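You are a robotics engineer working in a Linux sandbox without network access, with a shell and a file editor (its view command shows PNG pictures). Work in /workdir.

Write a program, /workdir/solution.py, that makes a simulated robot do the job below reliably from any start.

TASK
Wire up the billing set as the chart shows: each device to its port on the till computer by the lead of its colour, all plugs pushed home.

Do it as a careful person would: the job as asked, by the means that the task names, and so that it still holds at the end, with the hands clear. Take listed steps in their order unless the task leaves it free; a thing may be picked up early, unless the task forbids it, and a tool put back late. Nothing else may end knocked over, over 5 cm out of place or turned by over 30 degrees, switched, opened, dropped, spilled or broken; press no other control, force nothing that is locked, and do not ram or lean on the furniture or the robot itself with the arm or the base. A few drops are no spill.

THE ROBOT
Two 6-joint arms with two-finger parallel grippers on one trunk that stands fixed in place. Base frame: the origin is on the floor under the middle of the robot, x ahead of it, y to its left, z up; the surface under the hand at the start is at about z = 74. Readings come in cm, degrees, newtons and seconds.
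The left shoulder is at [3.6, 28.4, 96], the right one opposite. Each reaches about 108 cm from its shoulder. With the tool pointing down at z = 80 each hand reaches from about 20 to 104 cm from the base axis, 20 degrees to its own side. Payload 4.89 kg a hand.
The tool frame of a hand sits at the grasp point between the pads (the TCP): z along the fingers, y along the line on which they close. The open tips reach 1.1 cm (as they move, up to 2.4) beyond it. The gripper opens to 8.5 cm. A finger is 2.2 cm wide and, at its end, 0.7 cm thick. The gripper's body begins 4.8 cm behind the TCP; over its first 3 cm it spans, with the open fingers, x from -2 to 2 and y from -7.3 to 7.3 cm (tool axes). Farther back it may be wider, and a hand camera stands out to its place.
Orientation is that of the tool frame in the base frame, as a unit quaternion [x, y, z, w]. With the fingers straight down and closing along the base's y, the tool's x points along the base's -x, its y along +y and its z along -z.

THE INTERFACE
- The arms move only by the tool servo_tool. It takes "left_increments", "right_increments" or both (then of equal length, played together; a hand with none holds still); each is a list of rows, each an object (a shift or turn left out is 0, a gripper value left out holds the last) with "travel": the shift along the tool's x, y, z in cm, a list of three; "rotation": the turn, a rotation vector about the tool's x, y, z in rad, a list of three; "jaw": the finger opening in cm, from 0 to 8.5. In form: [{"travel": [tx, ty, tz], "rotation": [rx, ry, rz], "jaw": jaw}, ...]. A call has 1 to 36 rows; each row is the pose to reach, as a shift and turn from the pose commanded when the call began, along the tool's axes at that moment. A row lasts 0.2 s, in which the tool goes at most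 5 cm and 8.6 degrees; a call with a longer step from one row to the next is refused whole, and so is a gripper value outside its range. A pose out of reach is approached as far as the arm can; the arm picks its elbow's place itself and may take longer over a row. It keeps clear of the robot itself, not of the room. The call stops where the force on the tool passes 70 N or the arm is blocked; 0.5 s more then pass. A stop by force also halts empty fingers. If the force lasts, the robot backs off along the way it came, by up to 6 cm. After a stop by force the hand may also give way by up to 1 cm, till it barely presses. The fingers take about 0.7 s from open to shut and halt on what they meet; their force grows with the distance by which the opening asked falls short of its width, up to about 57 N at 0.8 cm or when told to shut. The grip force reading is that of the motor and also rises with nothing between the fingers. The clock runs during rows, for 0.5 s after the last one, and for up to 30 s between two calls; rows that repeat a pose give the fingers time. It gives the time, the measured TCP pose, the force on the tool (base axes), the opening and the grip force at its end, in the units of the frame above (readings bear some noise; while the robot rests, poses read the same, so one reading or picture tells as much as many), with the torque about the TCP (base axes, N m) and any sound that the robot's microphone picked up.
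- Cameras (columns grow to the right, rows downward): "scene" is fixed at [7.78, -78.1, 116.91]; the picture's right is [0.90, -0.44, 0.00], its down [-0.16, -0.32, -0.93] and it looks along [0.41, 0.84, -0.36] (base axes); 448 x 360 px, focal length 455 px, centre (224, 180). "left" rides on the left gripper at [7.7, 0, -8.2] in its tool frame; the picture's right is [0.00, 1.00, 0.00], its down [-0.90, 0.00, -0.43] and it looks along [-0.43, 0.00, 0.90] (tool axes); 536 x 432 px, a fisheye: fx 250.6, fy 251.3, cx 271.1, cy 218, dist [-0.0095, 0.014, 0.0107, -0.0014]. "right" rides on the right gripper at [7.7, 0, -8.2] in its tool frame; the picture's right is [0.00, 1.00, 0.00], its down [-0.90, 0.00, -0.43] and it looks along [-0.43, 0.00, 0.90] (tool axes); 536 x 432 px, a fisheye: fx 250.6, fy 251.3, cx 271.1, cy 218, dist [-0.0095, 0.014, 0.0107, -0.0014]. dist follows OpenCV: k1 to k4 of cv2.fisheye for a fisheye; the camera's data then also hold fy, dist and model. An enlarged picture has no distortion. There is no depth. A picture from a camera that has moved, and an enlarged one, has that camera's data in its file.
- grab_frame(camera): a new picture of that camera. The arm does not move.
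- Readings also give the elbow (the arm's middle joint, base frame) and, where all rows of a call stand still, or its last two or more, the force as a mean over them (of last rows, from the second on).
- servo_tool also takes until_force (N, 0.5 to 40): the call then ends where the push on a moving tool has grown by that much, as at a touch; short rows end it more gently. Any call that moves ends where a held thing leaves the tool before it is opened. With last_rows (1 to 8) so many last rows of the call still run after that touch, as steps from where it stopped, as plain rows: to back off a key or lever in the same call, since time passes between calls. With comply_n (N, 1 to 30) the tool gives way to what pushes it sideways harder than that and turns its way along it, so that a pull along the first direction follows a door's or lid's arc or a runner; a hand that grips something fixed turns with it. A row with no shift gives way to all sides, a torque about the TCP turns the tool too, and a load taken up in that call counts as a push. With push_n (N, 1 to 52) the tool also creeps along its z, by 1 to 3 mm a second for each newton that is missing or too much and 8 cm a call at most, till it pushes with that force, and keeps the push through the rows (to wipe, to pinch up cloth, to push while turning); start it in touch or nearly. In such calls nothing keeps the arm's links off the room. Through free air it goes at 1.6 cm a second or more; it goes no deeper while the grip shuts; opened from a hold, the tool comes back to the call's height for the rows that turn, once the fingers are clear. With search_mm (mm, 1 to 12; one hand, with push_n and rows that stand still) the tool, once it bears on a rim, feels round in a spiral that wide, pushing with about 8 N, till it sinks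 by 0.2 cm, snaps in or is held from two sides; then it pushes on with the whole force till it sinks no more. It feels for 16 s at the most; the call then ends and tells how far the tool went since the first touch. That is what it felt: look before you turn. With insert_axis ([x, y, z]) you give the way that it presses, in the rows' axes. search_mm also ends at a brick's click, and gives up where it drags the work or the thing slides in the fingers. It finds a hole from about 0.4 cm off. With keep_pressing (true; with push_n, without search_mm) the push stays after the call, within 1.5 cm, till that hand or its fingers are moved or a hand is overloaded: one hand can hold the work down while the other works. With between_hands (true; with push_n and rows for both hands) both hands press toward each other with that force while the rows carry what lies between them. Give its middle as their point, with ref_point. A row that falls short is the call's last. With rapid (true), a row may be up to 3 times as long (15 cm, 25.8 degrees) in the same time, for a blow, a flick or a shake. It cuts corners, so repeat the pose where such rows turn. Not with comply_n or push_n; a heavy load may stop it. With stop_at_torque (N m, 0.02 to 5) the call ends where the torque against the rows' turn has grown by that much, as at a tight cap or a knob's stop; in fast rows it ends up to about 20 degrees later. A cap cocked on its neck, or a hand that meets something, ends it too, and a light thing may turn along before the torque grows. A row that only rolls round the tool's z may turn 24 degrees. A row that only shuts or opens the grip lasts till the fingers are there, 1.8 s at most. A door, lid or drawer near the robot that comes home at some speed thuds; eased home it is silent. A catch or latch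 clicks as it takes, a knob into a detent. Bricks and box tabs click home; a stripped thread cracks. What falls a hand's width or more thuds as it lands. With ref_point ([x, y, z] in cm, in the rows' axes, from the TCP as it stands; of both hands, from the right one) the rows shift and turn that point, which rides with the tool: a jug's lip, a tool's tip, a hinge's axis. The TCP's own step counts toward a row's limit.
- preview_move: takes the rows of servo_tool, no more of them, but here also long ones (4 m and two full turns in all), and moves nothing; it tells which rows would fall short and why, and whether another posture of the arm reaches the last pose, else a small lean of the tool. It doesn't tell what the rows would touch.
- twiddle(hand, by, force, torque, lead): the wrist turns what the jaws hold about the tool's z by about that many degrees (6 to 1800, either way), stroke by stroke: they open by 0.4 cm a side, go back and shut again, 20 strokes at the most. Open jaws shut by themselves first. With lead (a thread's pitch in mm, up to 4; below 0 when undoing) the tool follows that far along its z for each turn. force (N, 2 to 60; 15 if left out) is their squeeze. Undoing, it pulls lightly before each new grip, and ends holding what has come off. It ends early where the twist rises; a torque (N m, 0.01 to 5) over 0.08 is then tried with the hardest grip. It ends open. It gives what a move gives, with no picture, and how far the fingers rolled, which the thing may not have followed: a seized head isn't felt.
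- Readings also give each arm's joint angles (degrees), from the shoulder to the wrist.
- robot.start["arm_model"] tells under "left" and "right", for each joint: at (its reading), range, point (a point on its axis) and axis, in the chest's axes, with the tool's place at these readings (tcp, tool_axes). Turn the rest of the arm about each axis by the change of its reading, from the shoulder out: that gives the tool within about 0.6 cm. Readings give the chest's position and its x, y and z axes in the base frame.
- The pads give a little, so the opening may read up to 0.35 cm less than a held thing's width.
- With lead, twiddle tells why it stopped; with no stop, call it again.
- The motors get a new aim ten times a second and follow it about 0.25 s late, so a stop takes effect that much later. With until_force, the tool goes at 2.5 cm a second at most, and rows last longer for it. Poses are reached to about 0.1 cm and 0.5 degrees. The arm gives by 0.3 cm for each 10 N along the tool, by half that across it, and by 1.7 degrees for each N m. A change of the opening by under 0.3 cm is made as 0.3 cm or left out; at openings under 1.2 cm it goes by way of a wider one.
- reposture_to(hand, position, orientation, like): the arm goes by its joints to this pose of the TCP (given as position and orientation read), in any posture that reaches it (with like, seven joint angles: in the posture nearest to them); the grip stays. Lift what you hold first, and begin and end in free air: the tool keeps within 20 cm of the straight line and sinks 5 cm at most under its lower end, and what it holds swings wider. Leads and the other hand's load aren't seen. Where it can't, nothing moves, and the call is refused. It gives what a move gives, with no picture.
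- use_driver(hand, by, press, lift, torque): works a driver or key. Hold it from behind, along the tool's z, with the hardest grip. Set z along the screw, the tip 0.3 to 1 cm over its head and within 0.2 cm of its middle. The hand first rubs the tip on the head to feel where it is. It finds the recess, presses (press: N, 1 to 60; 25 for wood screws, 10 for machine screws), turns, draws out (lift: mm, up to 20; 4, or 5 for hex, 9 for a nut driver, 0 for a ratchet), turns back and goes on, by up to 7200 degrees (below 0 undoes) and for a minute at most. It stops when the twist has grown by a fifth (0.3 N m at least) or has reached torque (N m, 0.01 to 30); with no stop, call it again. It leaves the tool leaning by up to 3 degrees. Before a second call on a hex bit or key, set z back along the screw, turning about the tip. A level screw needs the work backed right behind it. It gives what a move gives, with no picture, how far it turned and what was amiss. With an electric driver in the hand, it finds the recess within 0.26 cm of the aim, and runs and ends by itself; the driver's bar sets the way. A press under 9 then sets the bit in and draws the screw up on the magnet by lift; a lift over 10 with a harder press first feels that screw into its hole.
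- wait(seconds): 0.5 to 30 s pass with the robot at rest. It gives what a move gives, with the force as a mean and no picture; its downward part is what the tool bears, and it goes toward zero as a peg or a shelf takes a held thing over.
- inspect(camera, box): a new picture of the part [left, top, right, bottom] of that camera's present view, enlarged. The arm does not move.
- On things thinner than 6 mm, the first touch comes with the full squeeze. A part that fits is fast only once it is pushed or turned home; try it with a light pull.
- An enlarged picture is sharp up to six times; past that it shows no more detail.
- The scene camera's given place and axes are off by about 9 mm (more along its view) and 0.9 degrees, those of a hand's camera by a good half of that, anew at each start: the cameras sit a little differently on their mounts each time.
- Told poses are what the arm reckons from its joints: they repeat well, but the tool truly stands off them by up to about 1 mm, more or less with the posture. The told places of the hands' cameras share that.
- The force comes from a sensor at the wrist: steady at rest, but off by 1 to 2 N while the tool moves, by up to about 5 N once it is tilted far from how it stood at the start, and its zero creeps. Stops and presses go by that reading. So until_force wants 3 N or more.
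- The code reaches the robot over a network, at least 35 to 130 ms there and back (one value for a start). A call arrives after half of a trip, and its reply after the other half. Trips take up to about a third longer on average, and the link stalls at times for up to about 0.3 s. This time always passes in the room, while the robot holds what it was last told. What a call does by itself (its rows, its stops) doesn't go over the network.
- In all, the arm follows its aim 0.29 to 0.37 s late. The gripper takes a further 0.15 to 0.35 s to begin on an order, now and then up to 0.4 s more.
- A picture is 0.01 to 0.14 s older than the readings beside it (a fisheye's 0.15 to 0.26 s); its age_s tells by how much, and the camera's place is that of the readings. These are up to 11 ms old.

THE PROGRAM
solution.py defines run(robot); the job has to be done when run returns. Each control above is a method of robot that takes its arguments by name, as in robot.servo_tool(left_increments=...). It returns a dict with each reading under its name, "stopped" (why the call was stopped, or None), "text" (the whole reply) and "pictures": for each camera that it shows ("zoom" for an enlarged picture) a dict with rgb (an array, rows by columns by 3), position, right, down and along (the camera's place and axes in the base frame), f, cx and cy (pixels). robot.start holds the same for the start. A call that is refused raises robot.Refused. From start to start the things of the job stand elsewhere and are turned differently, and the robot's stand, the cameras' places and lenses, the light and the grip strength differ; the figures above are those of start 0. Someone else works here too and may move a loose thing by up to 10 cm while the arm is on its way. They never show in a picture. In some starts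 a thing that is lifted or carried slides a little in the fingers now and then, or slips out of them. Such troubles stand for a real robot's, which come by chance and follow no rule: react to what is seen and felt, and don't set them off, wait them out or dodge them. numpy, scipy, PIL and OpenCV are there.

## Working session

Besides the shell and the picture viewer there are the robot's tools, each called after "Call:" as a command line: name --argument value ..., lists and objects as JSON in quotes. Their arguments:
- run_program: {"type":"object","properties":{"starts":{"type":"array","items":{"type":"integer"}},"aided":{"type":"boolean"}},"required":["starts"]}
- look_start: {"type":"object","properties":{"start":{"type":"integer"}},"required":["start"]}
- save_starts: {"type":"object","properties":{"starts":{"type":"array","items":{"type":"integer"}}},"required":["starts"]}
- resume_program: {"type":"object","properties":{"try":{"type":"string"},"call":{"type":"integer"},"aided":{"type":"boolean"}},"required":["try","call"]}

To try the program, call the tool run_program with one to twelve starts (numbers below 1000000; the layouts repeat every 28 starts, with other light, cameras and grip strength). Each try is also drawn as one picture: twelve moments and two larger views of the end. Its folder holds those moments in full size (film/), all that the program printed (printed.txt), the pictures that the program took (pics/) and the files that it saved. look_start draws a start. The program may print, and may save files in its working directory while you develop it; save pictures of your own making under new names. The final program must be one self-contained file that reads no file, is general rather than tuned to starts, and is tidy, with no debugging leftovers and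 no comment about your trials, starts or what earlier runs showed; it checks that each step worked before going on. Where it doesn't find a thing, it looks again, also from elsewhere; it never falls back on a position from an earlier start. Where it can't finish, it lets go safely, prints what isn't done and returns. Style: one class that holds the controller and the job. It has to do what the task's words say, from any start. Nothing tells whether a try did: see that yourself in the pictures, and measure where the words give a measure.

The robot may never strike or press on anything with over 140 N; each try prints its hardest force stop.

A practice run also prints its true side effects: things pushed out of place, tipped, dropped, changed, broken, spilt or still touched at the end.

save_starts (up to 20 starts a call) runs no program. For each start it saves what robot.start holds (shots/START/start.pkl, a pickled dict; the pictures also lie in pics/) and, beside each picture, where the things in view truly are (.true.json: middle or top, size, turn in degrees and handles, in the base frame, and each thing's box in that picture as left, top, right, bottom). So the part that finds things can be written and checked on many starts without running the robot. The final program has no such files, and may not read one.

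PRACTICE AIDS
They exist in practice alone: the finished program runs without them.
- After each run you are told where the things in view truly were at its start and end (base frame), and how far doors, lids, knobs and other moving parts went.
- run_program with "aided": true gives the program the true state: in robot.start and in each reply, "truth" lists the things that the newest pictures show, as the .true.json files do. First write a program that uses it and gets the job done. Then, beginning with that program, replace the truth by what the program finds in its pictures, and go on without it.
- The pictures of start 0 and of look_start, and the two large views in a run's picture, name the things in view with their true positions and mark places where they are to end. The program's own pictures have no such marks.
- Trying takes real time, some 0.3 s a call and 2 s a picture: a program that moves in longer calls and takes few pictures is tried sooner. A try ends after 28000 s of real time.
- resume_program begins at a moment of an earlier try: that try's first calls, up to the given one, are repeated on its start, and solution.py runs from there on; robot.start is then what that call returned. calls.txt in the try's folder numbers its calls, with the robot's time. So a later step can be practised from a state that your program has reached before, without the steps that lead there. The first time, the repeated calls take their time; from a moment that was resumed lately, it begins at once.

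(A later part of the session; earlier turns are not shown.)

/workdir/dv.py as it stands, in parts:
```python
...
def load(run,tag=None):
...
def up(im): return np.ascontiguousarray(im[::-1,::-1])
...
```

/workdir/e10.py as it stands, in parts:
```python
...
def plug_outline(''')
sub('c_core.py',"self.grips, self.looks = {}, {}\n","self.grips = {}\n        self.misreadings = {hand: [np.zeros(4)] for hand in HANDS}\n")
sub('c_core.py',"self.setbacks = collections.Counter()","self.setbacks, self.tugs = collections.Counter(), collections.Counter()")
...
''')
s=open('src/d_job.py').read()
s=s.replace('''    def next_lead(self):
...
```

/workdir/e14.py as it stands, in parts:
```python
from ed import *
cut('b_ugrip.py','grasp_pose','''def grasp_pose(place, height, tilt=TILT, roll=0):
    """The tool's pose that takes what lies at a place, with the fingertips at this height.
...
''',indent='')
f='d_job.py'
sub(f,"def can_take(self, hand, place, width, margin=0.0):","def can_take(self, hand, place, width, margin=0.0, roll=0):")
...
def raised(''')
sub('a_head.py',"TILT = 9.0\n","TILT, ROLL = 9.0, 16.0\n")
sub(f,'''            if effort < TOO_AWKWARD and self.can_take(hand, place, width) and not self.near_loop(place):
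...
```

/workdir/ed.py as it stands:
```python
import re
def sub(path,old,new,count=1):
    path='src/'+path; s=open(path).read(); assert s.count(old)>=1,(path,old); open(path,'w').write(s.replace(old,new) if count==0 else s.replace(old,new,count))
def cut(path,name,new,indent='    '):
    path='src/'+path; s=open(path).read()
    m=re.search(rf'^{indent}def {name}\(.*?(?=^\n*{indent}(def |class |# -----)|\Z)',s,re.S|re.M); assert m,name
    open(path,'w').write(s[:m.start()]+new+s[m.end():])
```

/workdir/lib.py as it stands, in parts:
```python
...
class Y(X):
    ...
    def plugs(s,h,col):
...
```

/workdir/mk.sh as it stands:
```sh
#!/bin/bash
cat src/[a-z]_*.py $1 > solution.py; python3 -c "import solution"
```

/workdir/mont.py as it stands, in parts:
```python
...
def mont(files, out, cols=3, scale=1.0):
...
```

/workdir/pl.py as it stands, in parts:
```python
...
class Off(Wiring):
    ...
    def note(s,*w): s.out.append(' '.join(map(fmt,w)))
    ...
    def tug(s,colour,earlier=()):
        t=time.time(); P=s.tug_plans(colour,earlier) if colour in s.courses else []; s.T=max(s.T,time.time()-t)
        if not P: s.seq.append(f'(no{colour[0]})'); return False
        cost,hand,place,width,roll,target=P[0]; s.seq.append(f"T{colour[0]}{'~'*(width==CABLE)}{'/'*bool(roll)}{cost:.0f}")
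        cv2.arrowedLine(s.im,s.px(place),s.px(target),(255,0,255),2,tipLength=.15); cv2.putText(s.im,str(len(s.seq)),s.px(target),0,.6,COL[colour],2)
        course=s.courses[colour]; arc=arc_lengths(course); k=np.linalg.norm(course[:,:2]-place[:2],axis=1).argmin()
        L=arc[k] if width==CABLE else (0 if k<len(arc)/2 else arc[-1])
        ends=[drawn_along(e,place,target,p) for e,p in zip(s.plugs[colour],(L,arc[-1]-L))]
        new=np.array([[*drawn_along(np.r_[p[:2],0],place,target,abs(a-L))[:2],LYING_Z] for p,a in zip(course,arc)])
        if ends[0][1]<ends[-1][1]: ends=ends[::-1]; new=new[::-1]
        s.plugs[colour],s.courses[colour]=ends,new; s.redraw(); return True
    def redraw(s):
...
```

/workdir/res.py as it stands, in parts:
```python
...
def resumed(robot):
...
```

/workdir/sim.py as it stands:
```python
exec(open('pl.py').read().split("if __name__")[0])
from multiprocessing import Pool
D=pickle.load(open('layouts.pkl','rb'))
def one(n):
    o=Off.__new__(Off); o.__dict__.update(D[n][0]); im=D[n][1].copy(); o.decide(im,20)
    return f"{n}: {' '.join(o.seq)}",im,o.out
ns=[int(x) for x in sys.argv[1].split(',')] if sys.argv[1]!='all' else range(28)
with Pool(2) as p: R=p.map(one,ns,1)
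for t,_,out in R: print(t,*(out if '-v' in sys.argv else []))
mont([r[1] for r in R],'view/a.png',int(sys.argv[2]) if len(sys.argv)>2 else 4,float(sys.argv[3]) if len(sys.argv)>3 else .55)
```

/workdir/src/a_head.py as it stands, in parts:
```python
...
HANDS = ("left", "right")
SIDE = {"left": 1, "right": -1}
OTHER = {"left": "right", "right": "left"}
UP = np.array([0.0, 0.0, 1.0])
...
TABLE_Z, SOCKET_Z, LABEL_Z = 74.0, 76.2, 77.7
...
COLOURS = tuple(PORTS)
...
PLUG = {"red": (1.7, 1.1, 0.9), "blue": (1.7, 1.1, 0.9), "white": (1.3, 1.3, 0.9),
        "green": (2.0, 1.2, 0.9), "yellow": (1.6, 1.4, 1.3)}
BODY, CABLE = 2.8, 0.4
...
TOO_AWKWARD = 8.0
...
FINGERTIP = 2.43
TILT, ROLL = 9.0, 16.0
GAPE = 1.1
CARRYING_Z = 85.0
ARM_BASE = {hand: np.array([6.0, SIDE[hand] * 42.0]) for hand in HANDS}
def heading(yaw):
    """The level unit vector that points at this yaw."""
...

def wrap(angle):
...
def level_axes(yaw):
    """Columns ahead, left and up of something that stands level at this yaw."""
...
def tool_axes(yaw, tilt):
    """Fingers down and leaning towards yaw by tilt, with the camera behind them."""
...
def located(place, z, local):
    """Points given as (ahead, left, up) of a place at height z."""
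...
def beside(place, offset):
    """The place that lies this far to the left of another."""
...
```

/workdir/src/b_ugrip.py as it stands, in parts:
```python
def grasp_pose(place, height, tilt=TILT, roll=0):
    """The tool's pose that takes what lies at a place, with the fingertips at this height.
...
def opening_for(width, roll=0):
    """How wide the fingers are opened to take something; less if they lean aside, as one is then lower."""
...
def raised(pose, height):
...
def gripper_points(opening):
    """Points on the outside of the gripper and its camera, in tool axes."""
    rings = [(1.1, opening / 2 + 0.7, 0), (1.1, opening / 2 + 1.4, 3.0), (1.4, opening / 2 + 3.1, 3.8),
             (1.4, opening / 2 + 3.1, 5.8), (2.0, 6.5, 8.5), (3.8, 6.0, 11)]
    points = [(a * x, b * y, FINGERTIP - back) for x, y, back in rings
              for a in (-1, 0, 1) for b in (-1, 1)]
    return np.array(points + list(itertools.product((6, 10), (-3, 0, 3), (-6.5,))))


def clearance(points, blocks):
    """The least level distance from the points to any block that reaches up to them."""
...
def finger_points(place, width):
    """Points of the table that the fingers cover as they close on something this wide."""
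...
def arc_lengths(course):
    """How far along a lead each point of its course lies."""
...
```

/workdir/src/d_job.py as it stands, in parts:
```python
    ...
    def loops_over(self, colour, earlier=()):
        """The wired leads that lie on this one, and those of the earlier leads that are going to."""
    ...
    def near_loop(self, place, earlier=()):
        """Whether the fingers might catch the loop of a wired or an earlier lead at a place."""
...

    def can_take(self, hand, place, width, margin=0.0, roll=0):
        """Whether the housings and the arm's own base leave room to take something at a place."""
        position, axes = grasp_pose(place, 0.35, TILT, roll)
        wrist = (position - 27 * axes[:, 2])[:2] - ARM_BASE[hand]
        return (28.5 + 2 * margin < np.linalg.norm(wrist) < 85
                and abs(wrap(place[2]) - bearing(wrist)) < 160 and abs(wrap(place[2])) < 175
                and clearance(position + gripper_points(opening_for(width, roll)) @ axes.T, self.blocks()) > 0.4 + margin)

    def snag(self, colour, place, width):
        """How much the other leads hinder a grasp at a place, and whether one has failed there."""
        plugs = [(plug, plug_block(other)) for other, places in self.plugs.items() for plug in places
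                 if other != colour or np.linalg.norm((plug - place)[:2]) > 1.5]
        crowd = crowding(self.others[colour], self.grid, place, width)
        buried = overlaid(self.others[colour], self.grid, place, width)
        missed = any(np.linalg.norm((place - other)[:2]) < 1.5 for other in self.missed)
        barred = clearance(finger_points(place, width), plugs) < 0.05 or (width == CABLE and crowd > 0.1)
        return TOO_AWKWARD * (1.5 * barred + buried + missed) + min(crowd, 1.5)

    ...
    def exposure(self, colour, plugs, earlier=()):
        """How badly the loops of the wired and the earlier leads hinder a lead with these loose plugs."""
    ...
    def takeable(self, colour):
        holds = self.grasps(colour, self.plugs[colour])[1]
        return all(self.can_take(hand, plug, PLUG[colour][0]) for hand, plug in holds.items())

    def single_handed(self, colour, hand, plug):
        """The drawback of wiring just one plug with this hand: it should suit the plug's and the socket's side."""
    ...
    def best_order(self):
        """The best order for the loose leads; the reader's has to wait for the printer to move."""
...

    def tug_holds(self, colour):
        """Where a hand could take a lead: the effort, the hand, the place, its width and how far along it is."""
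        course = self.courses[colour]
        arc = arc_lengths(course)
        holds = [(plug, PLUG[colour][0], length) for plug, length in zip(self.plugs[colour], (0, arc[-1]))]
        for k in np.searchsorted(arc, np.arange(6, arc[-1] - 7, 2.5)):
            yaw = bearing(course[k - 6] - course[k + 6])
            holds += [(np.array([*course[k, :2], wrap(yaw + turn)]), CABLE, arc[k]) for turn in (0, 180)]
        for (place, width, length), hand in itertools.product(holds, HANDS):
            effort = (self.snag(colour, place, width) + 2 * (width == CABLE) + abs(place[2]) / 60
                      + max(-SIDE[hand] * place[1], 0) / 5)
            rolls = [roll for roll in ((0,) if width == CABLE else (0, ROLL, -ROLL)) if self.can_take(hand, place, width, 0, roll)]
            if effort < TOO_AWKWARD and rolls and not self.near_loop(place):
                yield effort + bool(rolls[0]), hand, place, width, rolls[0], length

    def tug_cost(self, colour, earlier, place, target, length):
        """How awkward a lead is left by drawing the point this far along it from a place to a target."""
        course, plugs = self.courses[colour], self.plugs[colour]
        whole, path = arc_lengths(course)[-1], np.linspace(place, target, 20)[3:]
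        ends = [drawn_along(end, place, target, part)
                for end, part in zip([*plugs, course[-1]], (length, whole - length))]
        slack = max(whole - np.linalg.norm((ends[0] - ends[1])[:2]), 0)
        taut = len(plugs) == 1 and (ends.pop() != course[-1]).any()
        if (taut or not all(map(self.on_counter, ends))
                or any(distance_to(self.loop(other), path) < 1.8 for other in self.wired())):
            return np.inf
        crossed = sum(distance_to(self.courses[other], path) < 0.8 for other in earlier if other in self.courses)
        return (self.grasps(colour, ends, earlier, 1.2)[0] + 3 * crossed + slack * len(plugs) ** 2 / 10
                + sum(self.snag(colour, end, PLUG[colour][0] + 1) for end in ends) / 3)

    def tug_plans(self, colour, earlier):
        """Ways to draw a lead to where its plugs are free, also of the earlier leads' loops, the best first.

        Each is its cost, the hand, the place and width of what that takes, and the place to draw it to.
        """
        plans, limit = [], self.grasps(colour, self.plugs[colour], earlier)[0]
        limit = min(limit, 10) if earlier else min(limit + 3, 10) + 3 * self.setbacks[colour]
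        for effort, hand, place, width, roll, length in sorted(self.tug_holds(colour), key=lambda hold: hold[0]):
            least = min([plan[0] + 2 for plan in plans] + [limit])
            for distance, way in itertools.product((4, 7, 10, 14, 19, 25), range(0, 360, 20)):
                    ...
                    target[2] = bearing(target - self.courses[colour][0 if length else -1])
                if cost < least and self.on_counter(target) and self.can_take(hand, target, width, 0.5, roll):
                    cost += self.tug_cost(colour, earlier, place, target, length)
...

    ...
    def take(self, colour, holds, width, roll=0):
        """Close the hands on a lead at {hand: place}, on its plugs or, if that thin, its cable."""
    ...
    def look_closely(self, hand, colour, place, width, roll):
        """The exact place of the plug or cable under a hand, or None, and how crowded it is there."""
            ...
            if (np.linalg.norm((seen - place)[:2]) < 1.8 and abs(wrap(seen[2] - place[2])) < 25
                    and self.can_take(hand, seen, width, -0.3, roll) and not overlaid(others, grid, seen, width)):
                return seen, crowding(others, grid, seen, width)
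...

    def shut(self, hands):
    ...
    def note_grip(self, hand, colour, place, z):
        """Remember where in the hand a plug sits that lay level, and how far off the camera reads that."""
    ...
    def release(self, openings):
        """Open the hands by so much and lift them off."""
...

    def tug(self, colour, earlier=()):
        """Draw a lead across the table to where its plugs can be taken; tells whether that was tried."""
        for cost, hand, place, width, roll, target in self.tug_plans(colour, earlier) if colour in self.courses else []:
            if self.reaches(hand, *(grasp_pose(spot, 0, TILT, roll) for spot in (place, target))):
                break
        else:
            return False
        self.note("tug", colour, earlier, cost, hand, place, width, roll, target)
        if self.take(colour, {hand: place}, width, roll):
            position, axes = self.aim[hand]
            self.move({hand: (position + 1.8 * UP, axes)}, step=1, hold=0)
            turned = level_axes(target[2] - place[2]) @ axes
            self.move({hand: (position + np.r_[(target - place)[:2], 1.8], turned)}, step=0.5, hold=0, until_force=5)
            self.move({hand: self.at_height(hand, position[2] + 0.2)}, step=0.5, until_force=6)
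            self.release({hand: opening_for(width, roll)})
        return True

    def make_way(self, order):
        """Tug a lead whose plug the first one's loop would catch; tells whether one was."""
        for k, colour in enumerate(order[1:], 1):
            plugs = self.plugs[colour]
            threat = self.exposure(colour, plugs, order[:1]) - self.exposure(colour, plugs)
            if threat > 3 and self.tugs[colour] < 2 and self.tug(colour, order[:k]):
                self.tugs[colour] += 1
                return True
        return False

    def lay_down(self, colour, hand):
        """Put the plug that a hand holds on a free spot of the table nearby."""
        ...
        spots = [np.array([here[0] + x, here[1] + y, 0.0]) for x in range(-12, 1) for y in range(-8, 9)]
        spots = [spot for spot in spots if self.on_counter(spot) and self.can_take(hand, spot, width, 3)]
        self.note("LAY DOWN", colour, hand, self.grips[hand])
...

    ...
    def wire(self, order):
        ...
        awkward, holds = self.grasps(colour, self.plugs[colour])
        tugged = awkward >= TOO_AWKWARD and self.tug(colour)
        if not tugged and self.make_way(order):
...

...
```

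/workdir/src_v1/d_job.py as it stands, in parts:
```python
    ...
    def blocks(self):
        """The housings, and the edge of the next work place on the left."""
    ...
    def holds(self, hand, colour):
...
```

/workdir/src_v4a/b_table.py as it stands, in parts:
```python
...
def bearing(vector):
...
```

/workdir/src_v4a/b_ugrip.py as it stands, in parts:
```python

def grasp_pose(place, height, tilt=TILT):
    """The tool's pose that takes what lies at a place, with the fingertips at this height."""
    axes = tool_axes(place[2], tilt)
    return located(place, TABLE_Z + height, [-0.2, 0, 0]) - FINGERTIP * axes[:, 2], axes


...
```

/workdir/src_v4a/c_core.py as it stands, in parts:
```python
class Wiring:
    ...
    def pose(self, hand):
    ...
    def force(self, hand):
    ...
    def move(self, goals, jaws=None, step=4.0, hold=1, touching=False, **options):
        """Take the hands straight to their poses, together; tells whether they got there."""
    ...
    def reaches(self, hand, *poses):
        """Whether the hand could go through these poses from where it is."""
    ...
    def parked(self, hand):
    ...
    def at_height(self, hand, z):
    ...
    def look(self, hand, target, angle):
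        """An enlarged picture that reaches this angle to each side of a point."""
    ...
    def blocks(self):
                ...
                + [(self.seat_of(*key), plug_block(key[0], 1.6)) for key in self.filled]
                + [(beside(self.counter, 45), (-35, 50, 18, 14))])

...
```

```bash
cd /workdir && cat > dbg.py <<'EOF'
exec(open('pl.py').read().split("if __name__")[0])
D=pickle.load(open('layouts.pkl','rb'))
for a in sys.argv[1:]:
    n,c=a.split(':'); n=int(n); c=[k for k in COLOURS if k[0]==c][0]
    o=Off.__new__(Off); o.__dict__.update(D[n][0]); o.tugs=collections.Counter(); o.setbacks=collections.Counter({c:5})
    C=o.counter; rel=lambda p:np.round([C[0]-p[0],p[1]-C[1],p[2]],1)
    print(n,c,[rel(p) for p in o.plugs[c]],{k[0]:rel(p).tolist() for k,p in o.places.items()}); print(' order',o.best_order(),o.out[-1])
    print(' holds',[(round(h[0],1),h[1][0],rel(h[2]).tolist(),h[4]) for h in sorted(o.tug_holds(c),key=lambda h:h[0])][:5])
    for cost,hand,place,width,roll,target in o.tug_plans(c,())[:1]: print(' ',round(cost,1),hand,rel(place),width,roll,rel(target))
EOF
python3 dbg.py 19:b 23:b 15:b 22:b 14:b 10:g 2>&1 | sed 's/np.float64//g' | cut -c1-330
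```

```text
19 blue [array([ 7.2, 26.2, 94. ]), array([  2.7, -17.8, -84. ])] {'t': [0.0, 0.0, -0.1], 'r': [-0.7, 16.3, -3.0], 'b': [0.6, 27.0, 0.4], 'w': [4.1, -32.1, 3.5], 'g': [-3.0, -15.1, 0.0], 'y': [-1.0, -23.6, -0.2]}
 order ('white', 'blue', 'green', 'red', 'yellow') order wbgry 4.78 {b:13.83 w:0.19 g:0.18 y:0.00} {}
 holds [((1.4), 'r', [2.7, -17.8, -84.0], 0), ((2.6), 'l', [7.2, 26.2, 94.0], -16.0), ((3.2), 'r', [4.4, 0.6, -71.6], 0), ((3.3), 'l', [6.2, 10.2, -76.0], 0), ((3.3), 'r', [5.6, 7.8, -80.5], 0)]
  12.1 left [  6.2  10.2 -76. ] 0.4 0 [ 25.2  10.2 -76. ]
23 blue [array([ 7.2, 30.2, 91. ]), array([  4.5, -13.9, -87. ])] {'t': [0.0, 0.0, 0.0], 'r': [-3.0, 15.7, -0.0], 'b': [1.2, 27.6, -2.9], 'w': [1.2, -32.1, -1.0], 'g': [-3.1, -15.1, 1.0], 'y': [-1.0, -23.6, 0.2]}
 order ('green', 'white', 'yellow', 'blue', 'red') order gwybr 13.87 {b:13.83 w:0.25 g:0.00 y:0.11} {b:g}
 holds [((1.4), 'r', [4.5, -13.9, -87.0], 0), ((2.5), 'l', [7.2, 30.2, 91.0], -16.0), ((3.3), 'l', [6.8, 19.0, 80.5], 0), ((3.3), 'l', [5.0, 2.2, -80.5], 0), ((3.3), 'r', [5.0, -0.2, 80.5], 0)]
  10.3 right [ 5.2 -2.8 85.2] 0.4 0 [ 15.9 -11.8  85.2]
15 blue [array([ 4.5, 29.9, 87. ]), array([  5.5, -14.1, -91. ])] {'t': [0.0, 0.0, 0.2], 'r': [-2.9, 15.5, -0.0], 'b': [1.0, 26.0, -1.2], 'w': [1.3, -31.7, 2.7], 'g': [-2.8, -15.1, -0.2], 'y': [-0.9, -23.6, 0.9]}
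 order ('white', 'blue', 'green', 'yellow', 'red') order wbgyr -0.17 {b:13.83 w:0.06 g:0.17 y:0.03} {}
 holds [((1.5), 'r', [5.5, -14.1, -91.0], 0), ((3.3), 'r', [4.8, -0.6, 76.0], 0), ((3.3), 'r', [5.0, 4.2, -80.5], 0), ((3.3), 'r', [5.4, -3.0, 80.5], 0), ((3.4), 'l', [5.2, 11.8, -85.2], 0)]
  13.5 right [  5.5 -14.1 -91. ] 1.7 0 [ 15.  -30.6 -99.9]
22 blue [array([12. , 26.7, 98. ]), array([  5.4, -16.9, -82. ])] {'t': [0.0, 0.0, -0.1], 'r': [-3.0, 15.6, 0.1], 'b': [3.7, 26.3, -1.6], 'w': [-0.4, -31.6, 0.5], 'g': [-2.9, -15.1, 0.8], 'y': [-1.0, -23.6, 0.1]}
 order ('green', 'blue', 'white', 'yellow', 'red') order gbwyr 1.37 {b:12.50 w:0.00 g:0.19 y:0.00} {b:g}
 holds [((1.4), 'r', [5.4, -16.9, -82.0], 0), ((1.6), 'l', [12.0, 26.7, 98.0], 0), ((3.3), 'r', [7.0, -0.8, -76.0], 0), ((3.3), 'l', [11.2, 20.8, -80.5], 0), ((3.4), 'r', [7.0, -3.2, 85.2], 0)]
  2.4 left [12.  26.7 98. ] 1.7 0 [ 14.   30.2 100.4]
14 blue [array([ 9.3, 30.6, 77. ]), array([  0.6, -11.5, -79. ])] {'t': [0.0, 0.0, -0.0], 'r': [-1.5, 15.5, 2.0], 'b': [2.4, 26.5, 2.8], 'w': [-0.4, -31.6, 0.8], 'g': [-2.8, -15.2, -0.7], 'y': [-0.9, -23.6, 0.2]}
 order ('green', 'white', 'blue', 'yellow', 'red') order gwbyr -3.84 {b:13.83 w:0.00 g:0.00 y:0.00} {b:g}
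 holds [((3.0), 'l', [5.0, 4.0, -59.7], 0), ((3.1), 'l', [9.8, 12.6, -63.4], 0), ((3.1), 'l', [8.8, 10.4, -63.4], 0), ((3.1), 'l', [7.8, 8.2, -63.4], 0), ((3.1), 'l', [10.8, 14.8, -67.4], 0)]
  10.2 left [  8.8  10.4 -63.4] 0.4 0 [ 22.8  10.4 -63.4]
10 green [array([ 0.4, 16.7, 85. ]), array([  5.1, -27.2, -95. ])] {'t': [0.0, -0.1, -0.4], 'r': [-3.0, 15.5, -0.2], 'b': [3.5, 26.9, -3.0], 'w': [-0.5, -31.6, 0.5], 'g': [-3.0, -15.1, -0.1], 'y': [-1.0, -23.6, -0.2]}
 order ('blue', 'green', 'white', 'red', 'yellow') order bgwry 1.29 {b:0.12 w:0.00 g:13.83 y:0.00} {}
 holds [((1.6), 'r', [5.1, -27.2, -95.0], 0), ((3.5), 'r', [4.6, -18.4, 90.0], 0), ((3.5), 'r', [4.6, -18.4, -90.0], 0), ((5.0), 'l', [5.1, -27.2, -95.0], 0), ((5.1), 'l', [4.6, -18.4, 90.0], 0)]
  15.6 right [  5.1 -27.2 -95. ] 2.0 0 [  14.5  -30.7 -106.6]
```

```bash
cd /workdir && cat > e15.py <<'EOF'
from ed import *
f='d_job.py'
cut(f,'can_take','''    def room(self, hand, place, width, roll=0):
        """How much the housings and the arm's own base leave to spare for taking something at a place."""
        position, axes = grasp_pose(place, 0.35, TILT, roll)
        wrist = (position - 27 * axes[:, 2])[:2] - ARM_BASE[hand]
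        if np.linalg.norm(wrist) > 85 or abs(wrap(place[2]) - bearing(wrist)) > 160 or abs(wrap(place[2])) > 175:
            return -5.0
        return min((np.linalg.norm(wrist) - 28.5) / 2,
                   clearance(position + gripper_points(opening_for(width, roll)) @ axes.T, self.blocks()) - 0.4)
''')
cut(f,'grasps','''    def cramped(self, colour, hand, plug):
        """How badly a hand lacks room at a plug; one that has yet to be drawn there needs some to spare."""
        way = min(np.linalg.norm((plug - now)[:2]) for now in self.plugs[colour])
        lack = min(way / 4, 1.2) - self.room(hand, plug, PLUG[colour][0])
        return (lack > 0) * (TOO_AWKWARD + 2 * min(lack, 5))

    def grasps(self, colour, plugs, earlier=()):
        """How awkward it is to wire a lead with these loose plugs, and which hand takes which."""
        if len(plugs) == 2 and abs(plugs[0][1] - plugs[1][1]) > 28:
            choices = [dict(zip(HANDS, sorted(plugs, key=lambda plug: -plug[1])))]
        else:
            choices = [{hand: plug} for hand in HANDS for plug in plugs]

        def cost(choice):
            return sum(self.snag(colour, plug, PLUG[colour][0]) + self.cramped(colour, hand, plug)
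                       + (len(choice) == 1) * self.single_handed(colour, hand, plug) for hand, plug in choice.items())

        best = min(choices, key=cost)
        left_out = [plug for plug in plugs if not any(plug is taken for taken in best.values())]
        return (cost(best) + sum(min(self.cramped(colour, hand, plug) for hand in HANDS) for plug in left_out) / 2
                + self.exposure(colour, plugs, earlier)), best
''')
sub(f,"return all(self.can_take(hand, plug, PLUG[colour][0]) for hand, plug in holds.items())","return not any(self.cramped(colour, hand, plug) for hand, plug in holds.items())")
sub(f,"if self.can_take(hand, place, width, 0, roll)]","if self.room(hand, place, width, roll) > 0]")
sub(f,"self.can_take(hand, target, width, 0.5, roll):","self.room(hand, target, width, roll) > 0.5:")
sub(f,"self.can_take(hand, seen, width, -0.3, roll)","self.room(hand, seen, width, roll) > -0.3")
sub(f,"self.can_take(hand, spot, width, 3)]","self.room(hand, spot, width) > 3]")
sub(f,"self.grasps(colour, ends, earlier, 1.2)[0]","self.grasps(colour, ends, earlier)[0]")
sub(f,"limit = min(limit, 10) if earlier else min(limit + 3, 10) + 3 * self.setbacks[colour]","limit += 0 if earlier else 3 + 3 * self.setbacks[colour]")
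cut(f,'make_way','''    def make_way(self, order):
        """Tug a lead that the first one's loop would catch, or cover where it can't be taken; tells whether one was."""
        for k, colour in enumerate(order[1:], 1):
            plugs = self.plugs[colour]
            caught = self.exposure(colour, plugs, order[:1]) - self.exposure(colour, plugs) > 3
            stuck = order[0] in self.loops_over(colour, order[:1]) and not self.takeable(colour)
            if (caught or stuck) and self.tugs[colour] < 3 and self.tug(colour, order[:k]):
                self.tugs[colour] += 1
                return True
        return False
''')
EOF
python3 e15.py; grep -n can_take src/*.py; time OMP_NUM_THREADS=1 python3 sim.py all
```

```text
0: Tb2 G Ty3 B W3 Y R
1: G Tw2 B W Ty4 Tr4 Y R
2: Tb/7 Tg13 W Tg8 B2 G4 Y R
3: B^ G3 W3 Y Tr4 R
4: Tg7 Tb~13 G^ W B4 Y1 R
5: Tg4 Tb~8 W Ty8 B2 G4 Y4 Tr/11 R
6: Tg3 (nob) G Tb~15 W1 B3 Y R
7: B G3 W3 Ty4 R Y
8: Tg/8 Tb4 Ty3 G2^ (nob) Y Tb16 W Tb17 Tb17 Tb17 Tb17 Tb17 Tb17 Tb17 Tb17 Tb17 Tb17 Tb17 Tb17 Tb17
9: Tb6 Tb3 G1 Tw3 B W Y R
10: (nog) (noy) B (nog) Tg16 Tg14 Tg16 (nog) W2 Tg18 Tg19 Tg17 Tg19 Tg17 Tg19 Tg17 Tg19 Tg17 Tg19 Tg17 Tg19 Tg17 Tg19
11: Tb~10 Tw/7 Ty8 Tb~11 G^^ (noy) B3 W3 Y4 R
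12: Tg/6 Ty3 B G3 Y W4 Tr4 R
13: Tw~6 (nog) W^^ Ty2 Ty3 B2 Tg6 G4 Y R
14: Tb~17 G Tw3 (nob) W Tb~14 Y B11 R
15: Tb~13 Ty4 B G3 W4 Y R
16: Tg/5 W B2 G4 Y Tr2 R
17: Tb~7 Tg~15 G^ Tw5 B W3 R1 Ty3 Y
18: Tb~8 G1 B W3 Y R
19: Tb/6 Ty~10 Ty1 B G3 W3 Y Tr3 R
20: W B2 G4 Y Tr/4 R
21: W B2 Ty3 G4 Y R
22: (nob) (noy) G1 Tb~10 W B4 Y R
23: Tb26 G W1 Y B R
24: Tg/6 Tw3 W Tb~9 G2 Tr3 B4 R2 Ty3 Y
25: Tg4 G Tb2 B Y W4 R
26: Ty2 B1 G3 W3 Y R
27: Tg5 Tw4 Tr2 Ty4 B G3 W R Y
real	2m43.768s
user	5m11.888s
sys	0m0.581s
```

```bash
cd /workdir && cat > b_sl.py <<'EOF'
def run(robot):
    w=resumed(robot); w.filled={}
    def tr(colour,near):
        w.robot.grab_frame(camera='scene')
        t=min([t for t in w.robot.truth if t['name']==colour+' plug'],key=lambda t:np.linalg.norm(np.array(t['centre'][:2])-near[:2]))
        return np.array([*t['centre'],wrap(t['yaw']+90),t['tilt']])
    def pinch(hand,colour,near,shift,off,h):
        b=tr(colour,near); place=b[[0,1,3]]
        yaw=wrap(place[2]-SIDE[hand]*90); axes=tool_axes(yaw,2)
        mid=located(place,TABLE_Z+h,[PLUG[colour][2]/2-.1,0,0])-off*heading(yaw); p=mid-FINGERTIP*axes[:,2]
        w.move({hand:(p+11*UP,axes),OTHER[hand]:w.parked(OTHER[hand])},{hand:5.6},hold=2)
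        w.move({hand:(p+1.5*UP,axes)},step=2,hold=0)
        w.move({hand:(p,axes)},step=.5,hold=1,until_force=10)
        w.shut([hand]); wd=w.width(hand); f=w.force(hand)
        w.move({hand:(p+1.8*UP,axes)},step=1,hold=1)
        w.look(hand,mid+1.8*UP,15)
        w.move({hand:(p+1.8*UP+shift,axes)},step=1,hold=0)
        w.move({hand:(p+shift+.1*UP,axes)},step=.5,until_force=6); wd2=w.width(hand)
        w.release({hand:5.6})
        a=tr(colour,b[:3]+shift)
        print(colour,hand,off,h,'w',wd,wd2,f,'miss',a-b-np.r_[shift,0,0])
        return a
    A=np.array
    for hand,colour,near,s in (('right','blue',A([54,-25]),(-3,0,0)),('left','green',A([50,10]),(-3,0,0)),('right','white',A([42,-33]),(3,0,0)),('left','yellow',A([34,23]),(4,0,0))):
        s=A(s,float); t=PLUG[colour][1]
        for k,(off,h) in enumerate(((0,t/2),(0,t-.25),(1.45,.25))):
            near=pinch(hand,colour,near,s*(-1)**k,off,h)
EOF
python3 res.py 017_start18 22 b_sl.py
```

```text
(no output)
```

Call:
resume_program --try "017_start18" --call 22 --aided true

```text
start 18: the program ran to its end; ended at 236 s after 158 calls; force stops 0; side effects: none; picture: runs/020_start18/film.png
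truly, at the start (base frame, cm): blue lead middle [53.1, -2.6, 74.3]; blue plug middle [50.9, 19.3, 74.5], turned 16.0 degrees; blue plug middle [53.8, -24.7, 74.5], turned -176.0 degrees; red lead middle [34.1, -11.4, 74.3]; red plug middle [33.6, 10.7, 74.5], turned 1.0 degrees; red plug middle [34.7, -33.4, 74.5], turned -179.0 degrees; green lead middle [51.0, -11.7, 74.3]; green plug middle [49.9, 10.4, 74.6], turned 6.0 degrees; green plug middle [51.4, -33.8, 74.6], turned -179.0 degrees; yellow lead middle [36.0, 1.2, 74.3]; yellow plug middle [34.3, 23.4, 74.7], turned 4.0 degrees; yellow plug middle [37.7, -21.1, 74.7], turned -176.0 degrees; white lead middle [41.6, -10.5, 74.3]; white plug middle [40.7, 11.7, 74.6], turned 2.0 degrees; white plug middle [42.4, -32.6, 74.6], turned -178.0 degrees; bar code reader middle [64.2, 10.8, 80.7], turned -90.0 degrees
truly, at the end (base frame, cm): blue lead middle [51.1, -3.2, 74.4]; blue plug middle [51.0, 18.9, 74.5], turned 4.0 degrees; blue plug middle [50.1, -25.3, 74.5], turned 178.0 degrees; red lead middle [34.1, -11.4, 74.3]; red plug middle [33.6, 10.7, 74.5], turned 1.0 degrees; red plug middle [34.7, -33.4, 74.5], turned -179.0 degrees; green lead middle [49.8, -9.2, 74.3]; green plug middle [47.1, 12.7, 74.6], turned 3.0 degrees; green plug middle [51.6, -31.2, 74.6], turned 179.0 degrees; yellow lead middle [37.8, 2.9, 74.3]; yellow plug middle [38.2, 25.2, 74.7], turned 1.0 degrees; yellow plug middle [37.6, -19.4, 74.7], turned -179.0 degrees; white lead middle [42.8, -11.3, 74.3]; white plug middle [40.8, 10.7, 74.6], turned 2.0 degrees; white plug middle [45.7, -33.2, 74.6], turned -173.0 degrees; price fence middle [37.2, 40.3, 76.1], turned -90.0 degrees
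blue right 0 0.55 w 2.79 2.79 [-1.6 -0.3  7.7] miss [-0.3 -0.4  0.3 -5.  -1. ]
blue right 0 0.8500000000000001 w 2.79 2.79 [-0.9 -0.2  5.8] miss [-0.4 -0.3 -0.3  0.   1. ]
blue right 1.45 0.25 w 3.69 3.69 [-0.1  0.1  2.7] miss [ 0.   0.1  0.  -1.   0. ]
green left 0 0.6 w 0.0 0.0 [ 0.5 -0.6  1.4] miss [ 3.1  1.2  0.  -2.   0. ]
green left 0 0.95 w 0.0 0.0 [-2.3  0.2  7.4] miss [-3.  1.  0. -2.  0.]
green left 1.45 0.25 w 3.72 3.72 [ 0.1 -0.5  1.1] miss [0.1 0.  0.  2.  0. ]
white right 0 0.65 w 3.75 3.75 [-0.3  1.1  3.5] miss [0.2 0.  0.  4.  0. ]
white right 0 1.05 w 2.79 2.79 [0.1 0.  1. ] miss [ 0.  -0.3  0.   0.   0. ]
white right 1.45 0.25 w 2.79 2.79 [-0.1 -0.1  0.7] miss [ 0.1 -0.3  0.   1.   0. ]
yellow left 0 0.7 w 2.79 2.79 [-2.5 -0.3 12.9] miss [-0.1  0.8  0.  -1.   0. ]
yellow left 0 1.15 w 2.79 2.79 [ 0.4 -0.1  0.9] miss [ 0.   0.8  0.  -1.   0. ]
yellow left 1.45 0.25 w 4.09 4.09 [-0.1  0.   1.1] miss [ 0.   0.2  0.  -1.   0. ]
```

```bash
cd /workdir && cat > e16.py <<'EOF'
from ed import *
cut('b_ugrip.py','grasp_pose','''def grasp_pose(place, height, tilt=TILT):
    """The tool's pose that takes what lies at a place, with the fingertips at this height."""
    axes = tool_axes(place[2], tilt)
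    return located(place, TABLE_Z + height, [-0.2, 0, 0]) - FINGERTIP * axes[:, 2], axes
''',indent='')
cut('b_ugrip.py','opening_for','''def gripped(place, width, side):
    """The place and width that the fingers close on.

    From a side (1 is its left, -1 its right), a plug is taken by its ends, next to its cable.
    """
    if not side:
        return place, width
    return np.array([*located(place, 0, [0.55, 1.25 * side, 0])[:2], wrap(place[2] - 90 * side)]), 4.3
''',indent='')
sub('b_ugrip.py',"(3.8, 6.0, 11)]","(3.8, 6.0, 10.2)]")
sub('a_head.py',"TILT, ROLL = 9.0, 16.0\n","TILT, UPRIGHT = 9.0, 2.0\n")
f='d_job.py'
cut(f,'room','''    def room(self, hand, place, width, side=0):
        """How much the housings and the arm's own base leave to spare for taking something at a place."""
        place, width = gripped(place, width, side)
        position, axes = grasp_pose(place, 0.35, UPRIGHT if side else TILT)
        wrist = (position - 27 * axes[:, 2])[:2] - ARM_BASE[hand]
        if np.linalg.norm(wrist) > 85 or abs(wrap(place[2]) - bearing(wrist)) > 160 or abs(wrap(place[2])) > 175:
            return -5.0
        return min((np.linalg.norm(wrist) - 28.5) / 2,
                   clearance(position + gripper_points(width + GAPE) @ axes.T, self.blocks()) - 0.4)
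''')
sub(f,"def snag(self, colour, place, width):","def snag(self, colour, place, width, side=0):")
sub(f,"clearance(finger_points(place, width), plugs) < 0.05","clearance(finger_points(*gripped(place, width, side)), plugs) < 0.05")
cut(f,'tug_holds','''    def tug_holds(self, colour):
        """How a hand could take a lead: the effort, the hand, the place, width and side, and how far along it is."""
        course = self.courses[colour]
        arc = arc_lengths(course)
        holds = [(plug, PLUG[colour][0], side, length)
                 for plug, length in zip(self.plugs[colour], (0, arc[-1])) for side in (0, 1, -1)]
        for k in np.searchsorted(arc, np.arange(6, arc[-1] - 7, 2.5)):
            yaw = bearing(course[k - 6] - course[k + 6])
            holds += [(np.array([*course[k, :2], wrap(yaw + turn)]), CABLE, 0, arc[k]) for turn in (0, 180)]
        for (place, width, side, length), hand in itertools.product(holds, HANDS):
            effort = (self.snag(colour, place, width, side) + 2 * (width == CABLE) + 2.5 * abs(side)
                      + abs(wrap(place[2] - 90 * side)) / 60 + max(-SIDE[hand] * place[1], 0) / 5)
            if effort < TOO_AWKWARD and self.room(hand, place, width, side) > 0 and not self.near_loop(place):
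                yield effort, hand, place, width, side, length
''')
s=open('src/d_job.py').read()
s=s.replace("width, roll","width, side")
open('src/d_job.py','w').write(s)
sub(f,"*(grasp_pose(spot, 0, TILT, roll) for spot in (place, target))","*(grasp_pose(gripped(spot, width, side)[0], 0) for spot in (place, target))")
sub(f,"self.room(hand, target, width, side) > 0.5:","self.room(hand, target, width, side) > 0.3:")
sub(f,"Each is its cost, the hand, the place and width of what that takes,","Each is its cost, the hand, the place, width and side of what that takes,")
cut(f,'take','''    def take(self, colour, holds, width, side=0):
        """Close the hands on a lead at {hand: place}, on its plugs or, if that thin, its cable."""
        cable = width == CABLE
        tilt = UPRIGHT if cable or side else TILT
        goals, openings = {}, {}
        for hand, place in holds.items():
            spot, span = gripped(place, width, side)
            goals[hand], openings[hand] = raised(grasp_pose(spot, 0, tilt), 11), span + GAPE
        failed = [hand for hand, pose in goals.items() if not self.reaches(hand, pose, raised(pose, -11))]
        if failed: self.note("NO REACH", failed, holds)  # dev
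        idle = {hand: self.parked(hand) for hand in HANDS if hand not in holds}
        if failed or not self.move({**goals, **idle}, openings, hold=2):
            self.missed += [holds[hand] for hand in failed or holds]
            return False
        places = {}
        for hand, place in holds.items():
            places[hand], crowd = self.look_closely(hand, colour, place, width, side)
            if places[hand] is None:
                self.note("NOT SEEN CLOSE", hand, colour, place)
                self.missed.append(place)
                return False
            height = 0.08 if cable else 0.45 if side else 0.6 if crowd > 0.1 else 0.33
            goals[hand] = grasp_pose(gripped(places[hand], width, side)[0], height, tilt)
        self.move({hand: raised(pose, 2) for hand, pose in goals.items()}, hold=0)
        if not self.move(goals, step=0.5, until_force=10):
            failed = [max(goals, key=lambda hand: self.force(hand)[2])]
        if all(self.pose(hand)[0][2] < pose[0][2] + 0.25 for hand, pose in goals.items()):
            self.shut(goals)
            expected, tolerance = (3.45, 0.85) if side else (width, 0.25 if cable else 0.14)
            failed = [hand for hand in goals if abs(self.width(hand) - expected) > tolerance]
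        if failed or max(self.pose(hand)[0][2] for hand in goals) > 76.9: self.note("grasp", colour, failed, {hand: (self.width(hand), self.pose(hand)[0][2]) for hand in goals})  # dev
        if failed:
            self.missed += [places[hand] for hand in failed]
            self.release(openings)
        elif not cable and not side:
            for hand, place in places.items():
                self.note_grip(hand, colour, place, TABLE_Z + PLUG[colour][1] / 2)
        return not failed
''')
cut(f,'tug','''    def tug(self, colour, earlier=()):
        """Draw a lead across the table to where its plugs can be taken; tells whether that was tried."""
        for cost, hand, place, width, side, target in self.tug_plans(colour, earlier) if colour in self.courses else []:
            (start, span), (end, _) = gripped(place, width, side), gripped(target, width, side)
            if self.reaches(hand, grasp_pose(start, 0), grasp_pose(end, 0)):
                break
        else:
            return False
        self.note("tug", colour, earlier, cost, hand, place, width, side, target)
        if self.take(colour, {hand: place}, width, side):
            position, axes = self.aim[hand]
            self.move({hand: (position + 1.8 * UP, axes)}, step=1, hold=0)
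            turned = level_axes(end[2] - start[2]) @ axes
            self.move({hand: (position + np.r_[(end - start)[:2], 1.8], turned)}, step=0.5, hold=0, until_force=5)
            self.move({hand: self.at_height(hand, position[2] + 0.2)}, step=0.5, until_force=6)
            self.release({hand: span + GAPE})
        return True
''')
EOF
python3 e16.py; grep -n "roll\|opening_for" src/*.py | grep -v np.roll; time OMP_NUM_THREADS=1 python3 sim.py all
```

```text
0: Tb2 G Ty3 B W3 Y R
1: G Tw2 B W Ty4 Tr4 Y R
2: Tb/7 Tg13 W Tg8 B2 G4 Y R
3: B^ G3 W3 Y Tr4 R
4: Tg/7 Tb~13 G^ W B4 Y1 R
5: Tg4 Tb~8 W Ty8 B2 G4 Y4 Tr~12 R
6: Tg3 (nob) G Tb~15 W1 B3 Y R
7: B G3 W3 Ty4 R Y
8: Tg/8 Ty~15 (noy) Tw2 (noy) B^ G3 Y4 W R
9: Tb6 Tb3 G1 Tw3 B W Y R
10: (nog) (noy) B (nog) Tg16 Tg14 Tg16 (nog) W2 Tg18 Tg19 Tg17 Tg19 Tg17 Tg19 Tg17 Tg19 Tg17 Tg19 Tg17 Tg19 Tg17 Tg19
11: Tb~10 Tw/7 Ty/5 B1^ G3^ W3 Y R
12: Tg/7 Ty3 B G3 Y W4 Tr4 R
13: Tw~6 (nog) W^^ Ty2 Ty3 B2 Tg6 G4 Y R
14: Tb~17 G Tw3 Tb/10 W B4 Y R
15: Tb~13 Ty4 B G3 W4 Y R
16: Tg~5 G Tw4 B W Y Tr2 R
17: Tb~7 Tg~15 G^ Tw5 B W3 R1 Ty3 Y
18: Tb/4 G1 B W3 Y R
19: Tb/6 Ty/3 B G3 W4 Y Tr3 R
20: W B2 G4 Y Tr7 R
21: W B2 Ty3 G4 Y R
22: (nob) (noy) G1 Tb~10 W B4 Y R
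23: Tb26 G W1 Y B R
24: Tg/7 Tw3 W Tb~9 G2 Tr3 B4 R2 Ty3 Y
25: Tg4 G Tb2 B Y W4 R
26: Ty2 B1 G3 W3 Y R
27: Tg5 Tw4 Tr2 Ty4 B G3 W R Y
real	2m14.329s
user	4m13.021s
sys	0m0.624s
```

```bash
cd /workdir && python3 - <<'EOF'
exec(open('dv.py').read())
ims=[cv2.imread(f'shots/{s}/pics/000_left.png') for s in (23,15,14,10,2,8)]
mont([up(i) for i in ims],'view/a.png',3,.9)
import collections
for s in (23,15,14,10,2,8):
    T={}
    for c in ('scene','left'):
        for t in json.load(open(f'shots/{s}/pics/000_{c}.true.json'))['things']: T[t['name']]=t
    ty=[t for n,t in T.items() if 'till' in n][0]['centre'][1] if any('till' in n for n in T) else 0
    print(s,[(n,np.round(t.get('centre',t.get('top')),0).tolist(),t.get('size')) for n,t in T.items() if t.get('centre',t.get('top'))[1]-ty>31][:6])
EOF
```

```text
23 []
15 []
14 []
10 []
2 []
8 []
```

View /workdir/view/a.png

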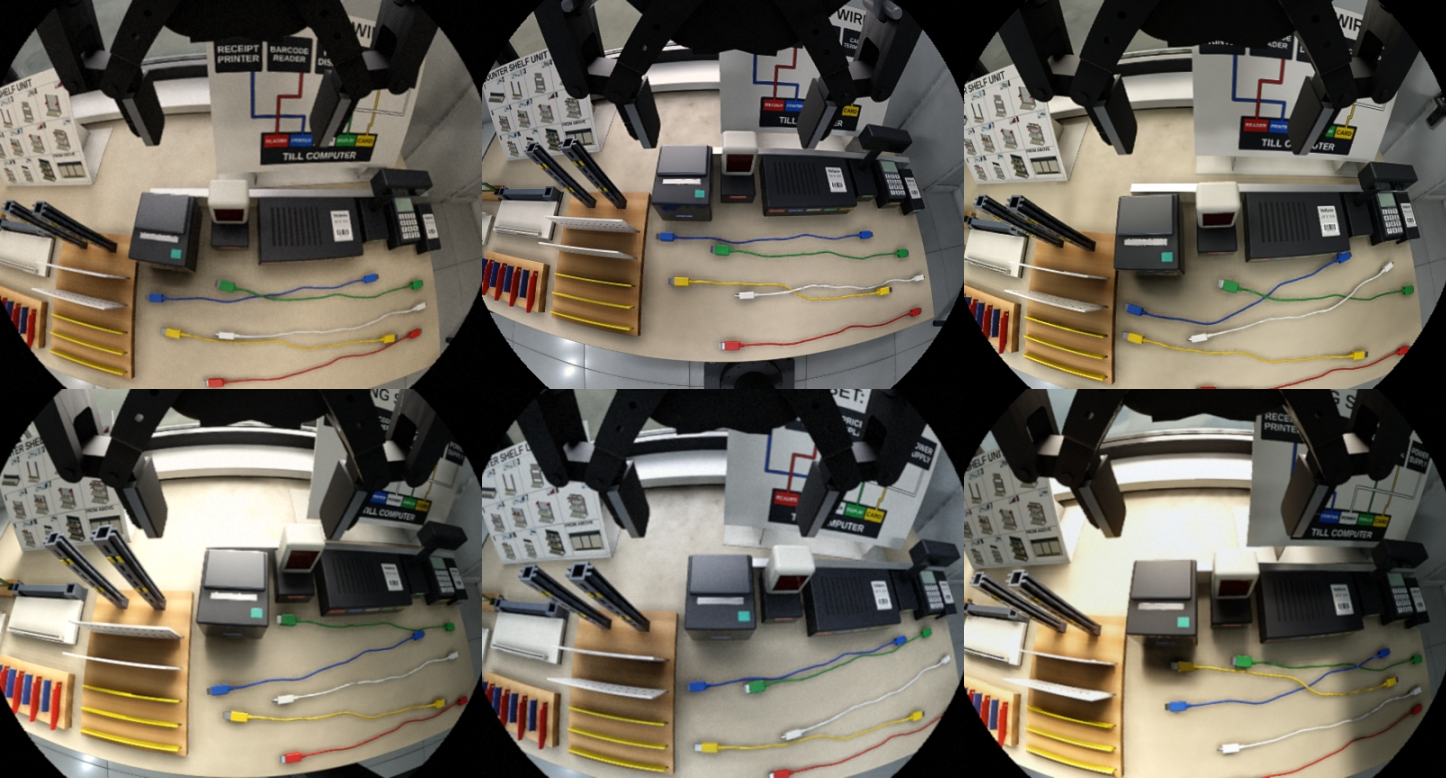

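```bash
cd /workdir && cat > e17.py <<'EOF'
from ed import *
f='d_job.py'
cut(f,'cramped','''    def cramped(self, colour, hand, plug):
        """How badly a hand lacks room at a plug; less so if that could be moved by its ends.

        A plug that has yet to be drawn there needs some room to spare.
        """
        width = PLUG[colour][0]
        spare = min(min(np.linalg.norm((plug - now)[:2]) for now in self.plugs[colour]) / 4, 1.2)
        if self.room(hand, plug, width) > spare:
            return 0.0
        lack = spare / 2 - max(self.room(hand, plug, width, side) for side in (1, -1))
        return 6.0 if lack < 0 else 12 + 2 * min(lack, 4)
''')
sub(f,"tugged = awkward >= TOO_AWKWARD and self.tug(colour)","tugged = (awkward >= TOO_AWKWARD or not self.takeable(colour)) and self.tug(colour)")
sub('c_core.py',"(beside(self.counter, 45), (-35, 50, 18, 14))","(beside(self.counter, 45.5), (-35, 50, 18, 14))")
EOF
python3 e17.py; time OMP_NUM_THREADS=1 python3 sim.py all
```

```text
0: Tb2 G Ty3 B W3 Y R
1: G Tw2 B W Ty4 Tr4 Y R
2: Tb/7 (nog) W (nog) B2 Tg/8 G4 Y R
3: B^ G3 W3 Y Tr4 R
4: Tg/7 (nob) G^ (nob) W Tb~18 Tb/12 B4 Y1 R
5: Tg4 (nob) W Tb/6 Ty8 B2 G4 Y4 Tr~12 R
6: Tg3 (nob) G Tb~15 W1 B3 Y R
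7: B G3 W3 Ty4 R Y
8: Tg/8 (noy) Tw2 (noy) B^ Ty7 G3 Y4 W R
9: Tb6 Tb3 G1 Tw3 B W Y R
10: Tg10 (nog) W Tb~8 (nog) (noy) B2 (nog) Tg~10 Tg~10 (nog) Y5 Tg~10 Tg~10 Tg~9 Tg~10 Tg~9 Tg~10 Tg~9 Tg~10 Tg~9 Tg~10 Tg~9 Tg~10
11: Tb~10 Tw/7 Ty/5 B1^ G3^ W3 Y R
12: Tg/7 Ty3 B G3 Y W4 Tr4 R
13: Tw~6 (nog) W^^ Ty2 Ty3 B2 Tg6 G4 Y R
14: Tb~15 (nob) G Tb~16 (nob) W Tb/9 B4 Y R
15: Tb8 Tb/6 Ty4 B G3 W4 Y R
16: Tg~5 G Tw4 B W Y Tr2 R
17: Tb~7 Tg~15 G^ Tw5 B W3 R1 Ty3 Y
18: Tb/4 G1 B W3 Y R
19: Tb/6 Ty/3 B G3 W4 Y Tr3 R
20: W B2 G4 Tr8 Y R
21: W B2 Ty3 G4 Y R
22: (nob) (noy) G1 Tb~10 W B4 Y R
23: Tb27 Tb11 G W2 Y B R
24: Tg/7 Tw3 W Tb~9 G2 Tr3 B4 R2 Ty3 Y
25: Tg4 G Tb2 B Y W4 R
26: Ty2 B1 G3 W3 Y R
27: Tg3 Tw4 Tr2 Ty4 B G3 W R Y
real	2m54.269s
user	5m31.665s
sys	0m0.619s
```

```bash
cd /workdir && python3 - <<'EOF'
s=open('pl.py').read()
s=s.replace("        s.plugs[colour],s.courses[colour]=ends,new; s.redraw(); return True","        C=s.counter; rel=lambda p:'(%.0f,%.0f,%.0f)'%(C[0]-p[0],p[1]-C[1],p[2])\n        if '-d' in sys.argv: s.seq[-1]+=f\"[{rel(place)}>{rel(target)} = {''.join(map(rel,ends))}]\"\n        s.plugs[colour],s.courses[colour]=ends,new; s.redraw(); return True")
open('pl.py','w').write(s)
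EOF
sed -i 's/o.decide(im,20)/o.decide(im,12)/' sim.py; OMP_NUM_THREADS=1 python3 sim.py 10,23,14,4,22,6 3 .7 -d | cut -c1-520
```

```text
10: Tg10[(5,-27,-95)>(14,-31,-107) = (1,12,73)(14,-31,-107)] (nog) W Tb~8[(9,4,-72)>(12,7,-72) = (13,29,97)(6,-12,-74)] (nog) (noy) B2 (nog) Tg~10[(5,-14,68)>(9,-13,68) = (2,12,80)(14,-31,-107)] Tg~10[(8,-13,-44)>(5,-15,-44) = (2,12,80)(14,-30,-122)] (nog) Y5 Tg~10[(5,-15,-38)>(8,-13,-38) = (2,12,80)(14,-30,-122)] Tg~10[(8,-13,22)>(12,-12,22) = (2,12,80)(14,-30,-122)] Tg~9[(12,-12,-11)>(8,-13,-11) = (2,12,80)(14,-30,-122)] Tg~10[(8,-13,-39)>(12,-12,-39) = (2,12,80)(14,-30,-122)]
23: Tb27[(4,-14,-87)>(4,-18,-86) = (7,27,94)(4,-18,-86)] Tb11[(4,-18,-86)>(18,-30,-101) = (9,14,77)(18,-30,-101)] G W2 Y B R
14: Tb~15[(11,22,85)>(15,22,85) = (10,29,57)(1,-11,-79)] (nob) G Tb~16[(12,23,53)>(9,29,53) = (10,29,57)(1,-9,-79)] (nob) W Tb/9[(1,-9,-79)>(8,-11,-87) = (10,29,57)(8,-11,-87)] B4 Y R
4: Tg/7[(26,-14,-158)>(25,-24,-111) = (9,18,69)(25,-24,-111)] (nob) G^ (nob) W Tb~18[(13,21,-53)>(10,23,-53) = (19,30,142)(1,-10,-75)] Tb/12[(1,-10,-75)>(8,-12,-75) = (19,30,142)(8,-12,-75)] B4 Y1 R
22: (nob) (noy) G1 Tb~10[(10,11,-72)>(16,15,-72) = (12,27,98)(7,-12,-72)] W B4 Y R
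6: Tg3[(9,-23,-79)>(16,-25,-102) = (6,19,78)(16,-25,-102)] (nob) G Tb~15[(5,-1,104)>(23,5,104) = (11,26,97)(11,-6,-44)] W1 B3 Y R
```

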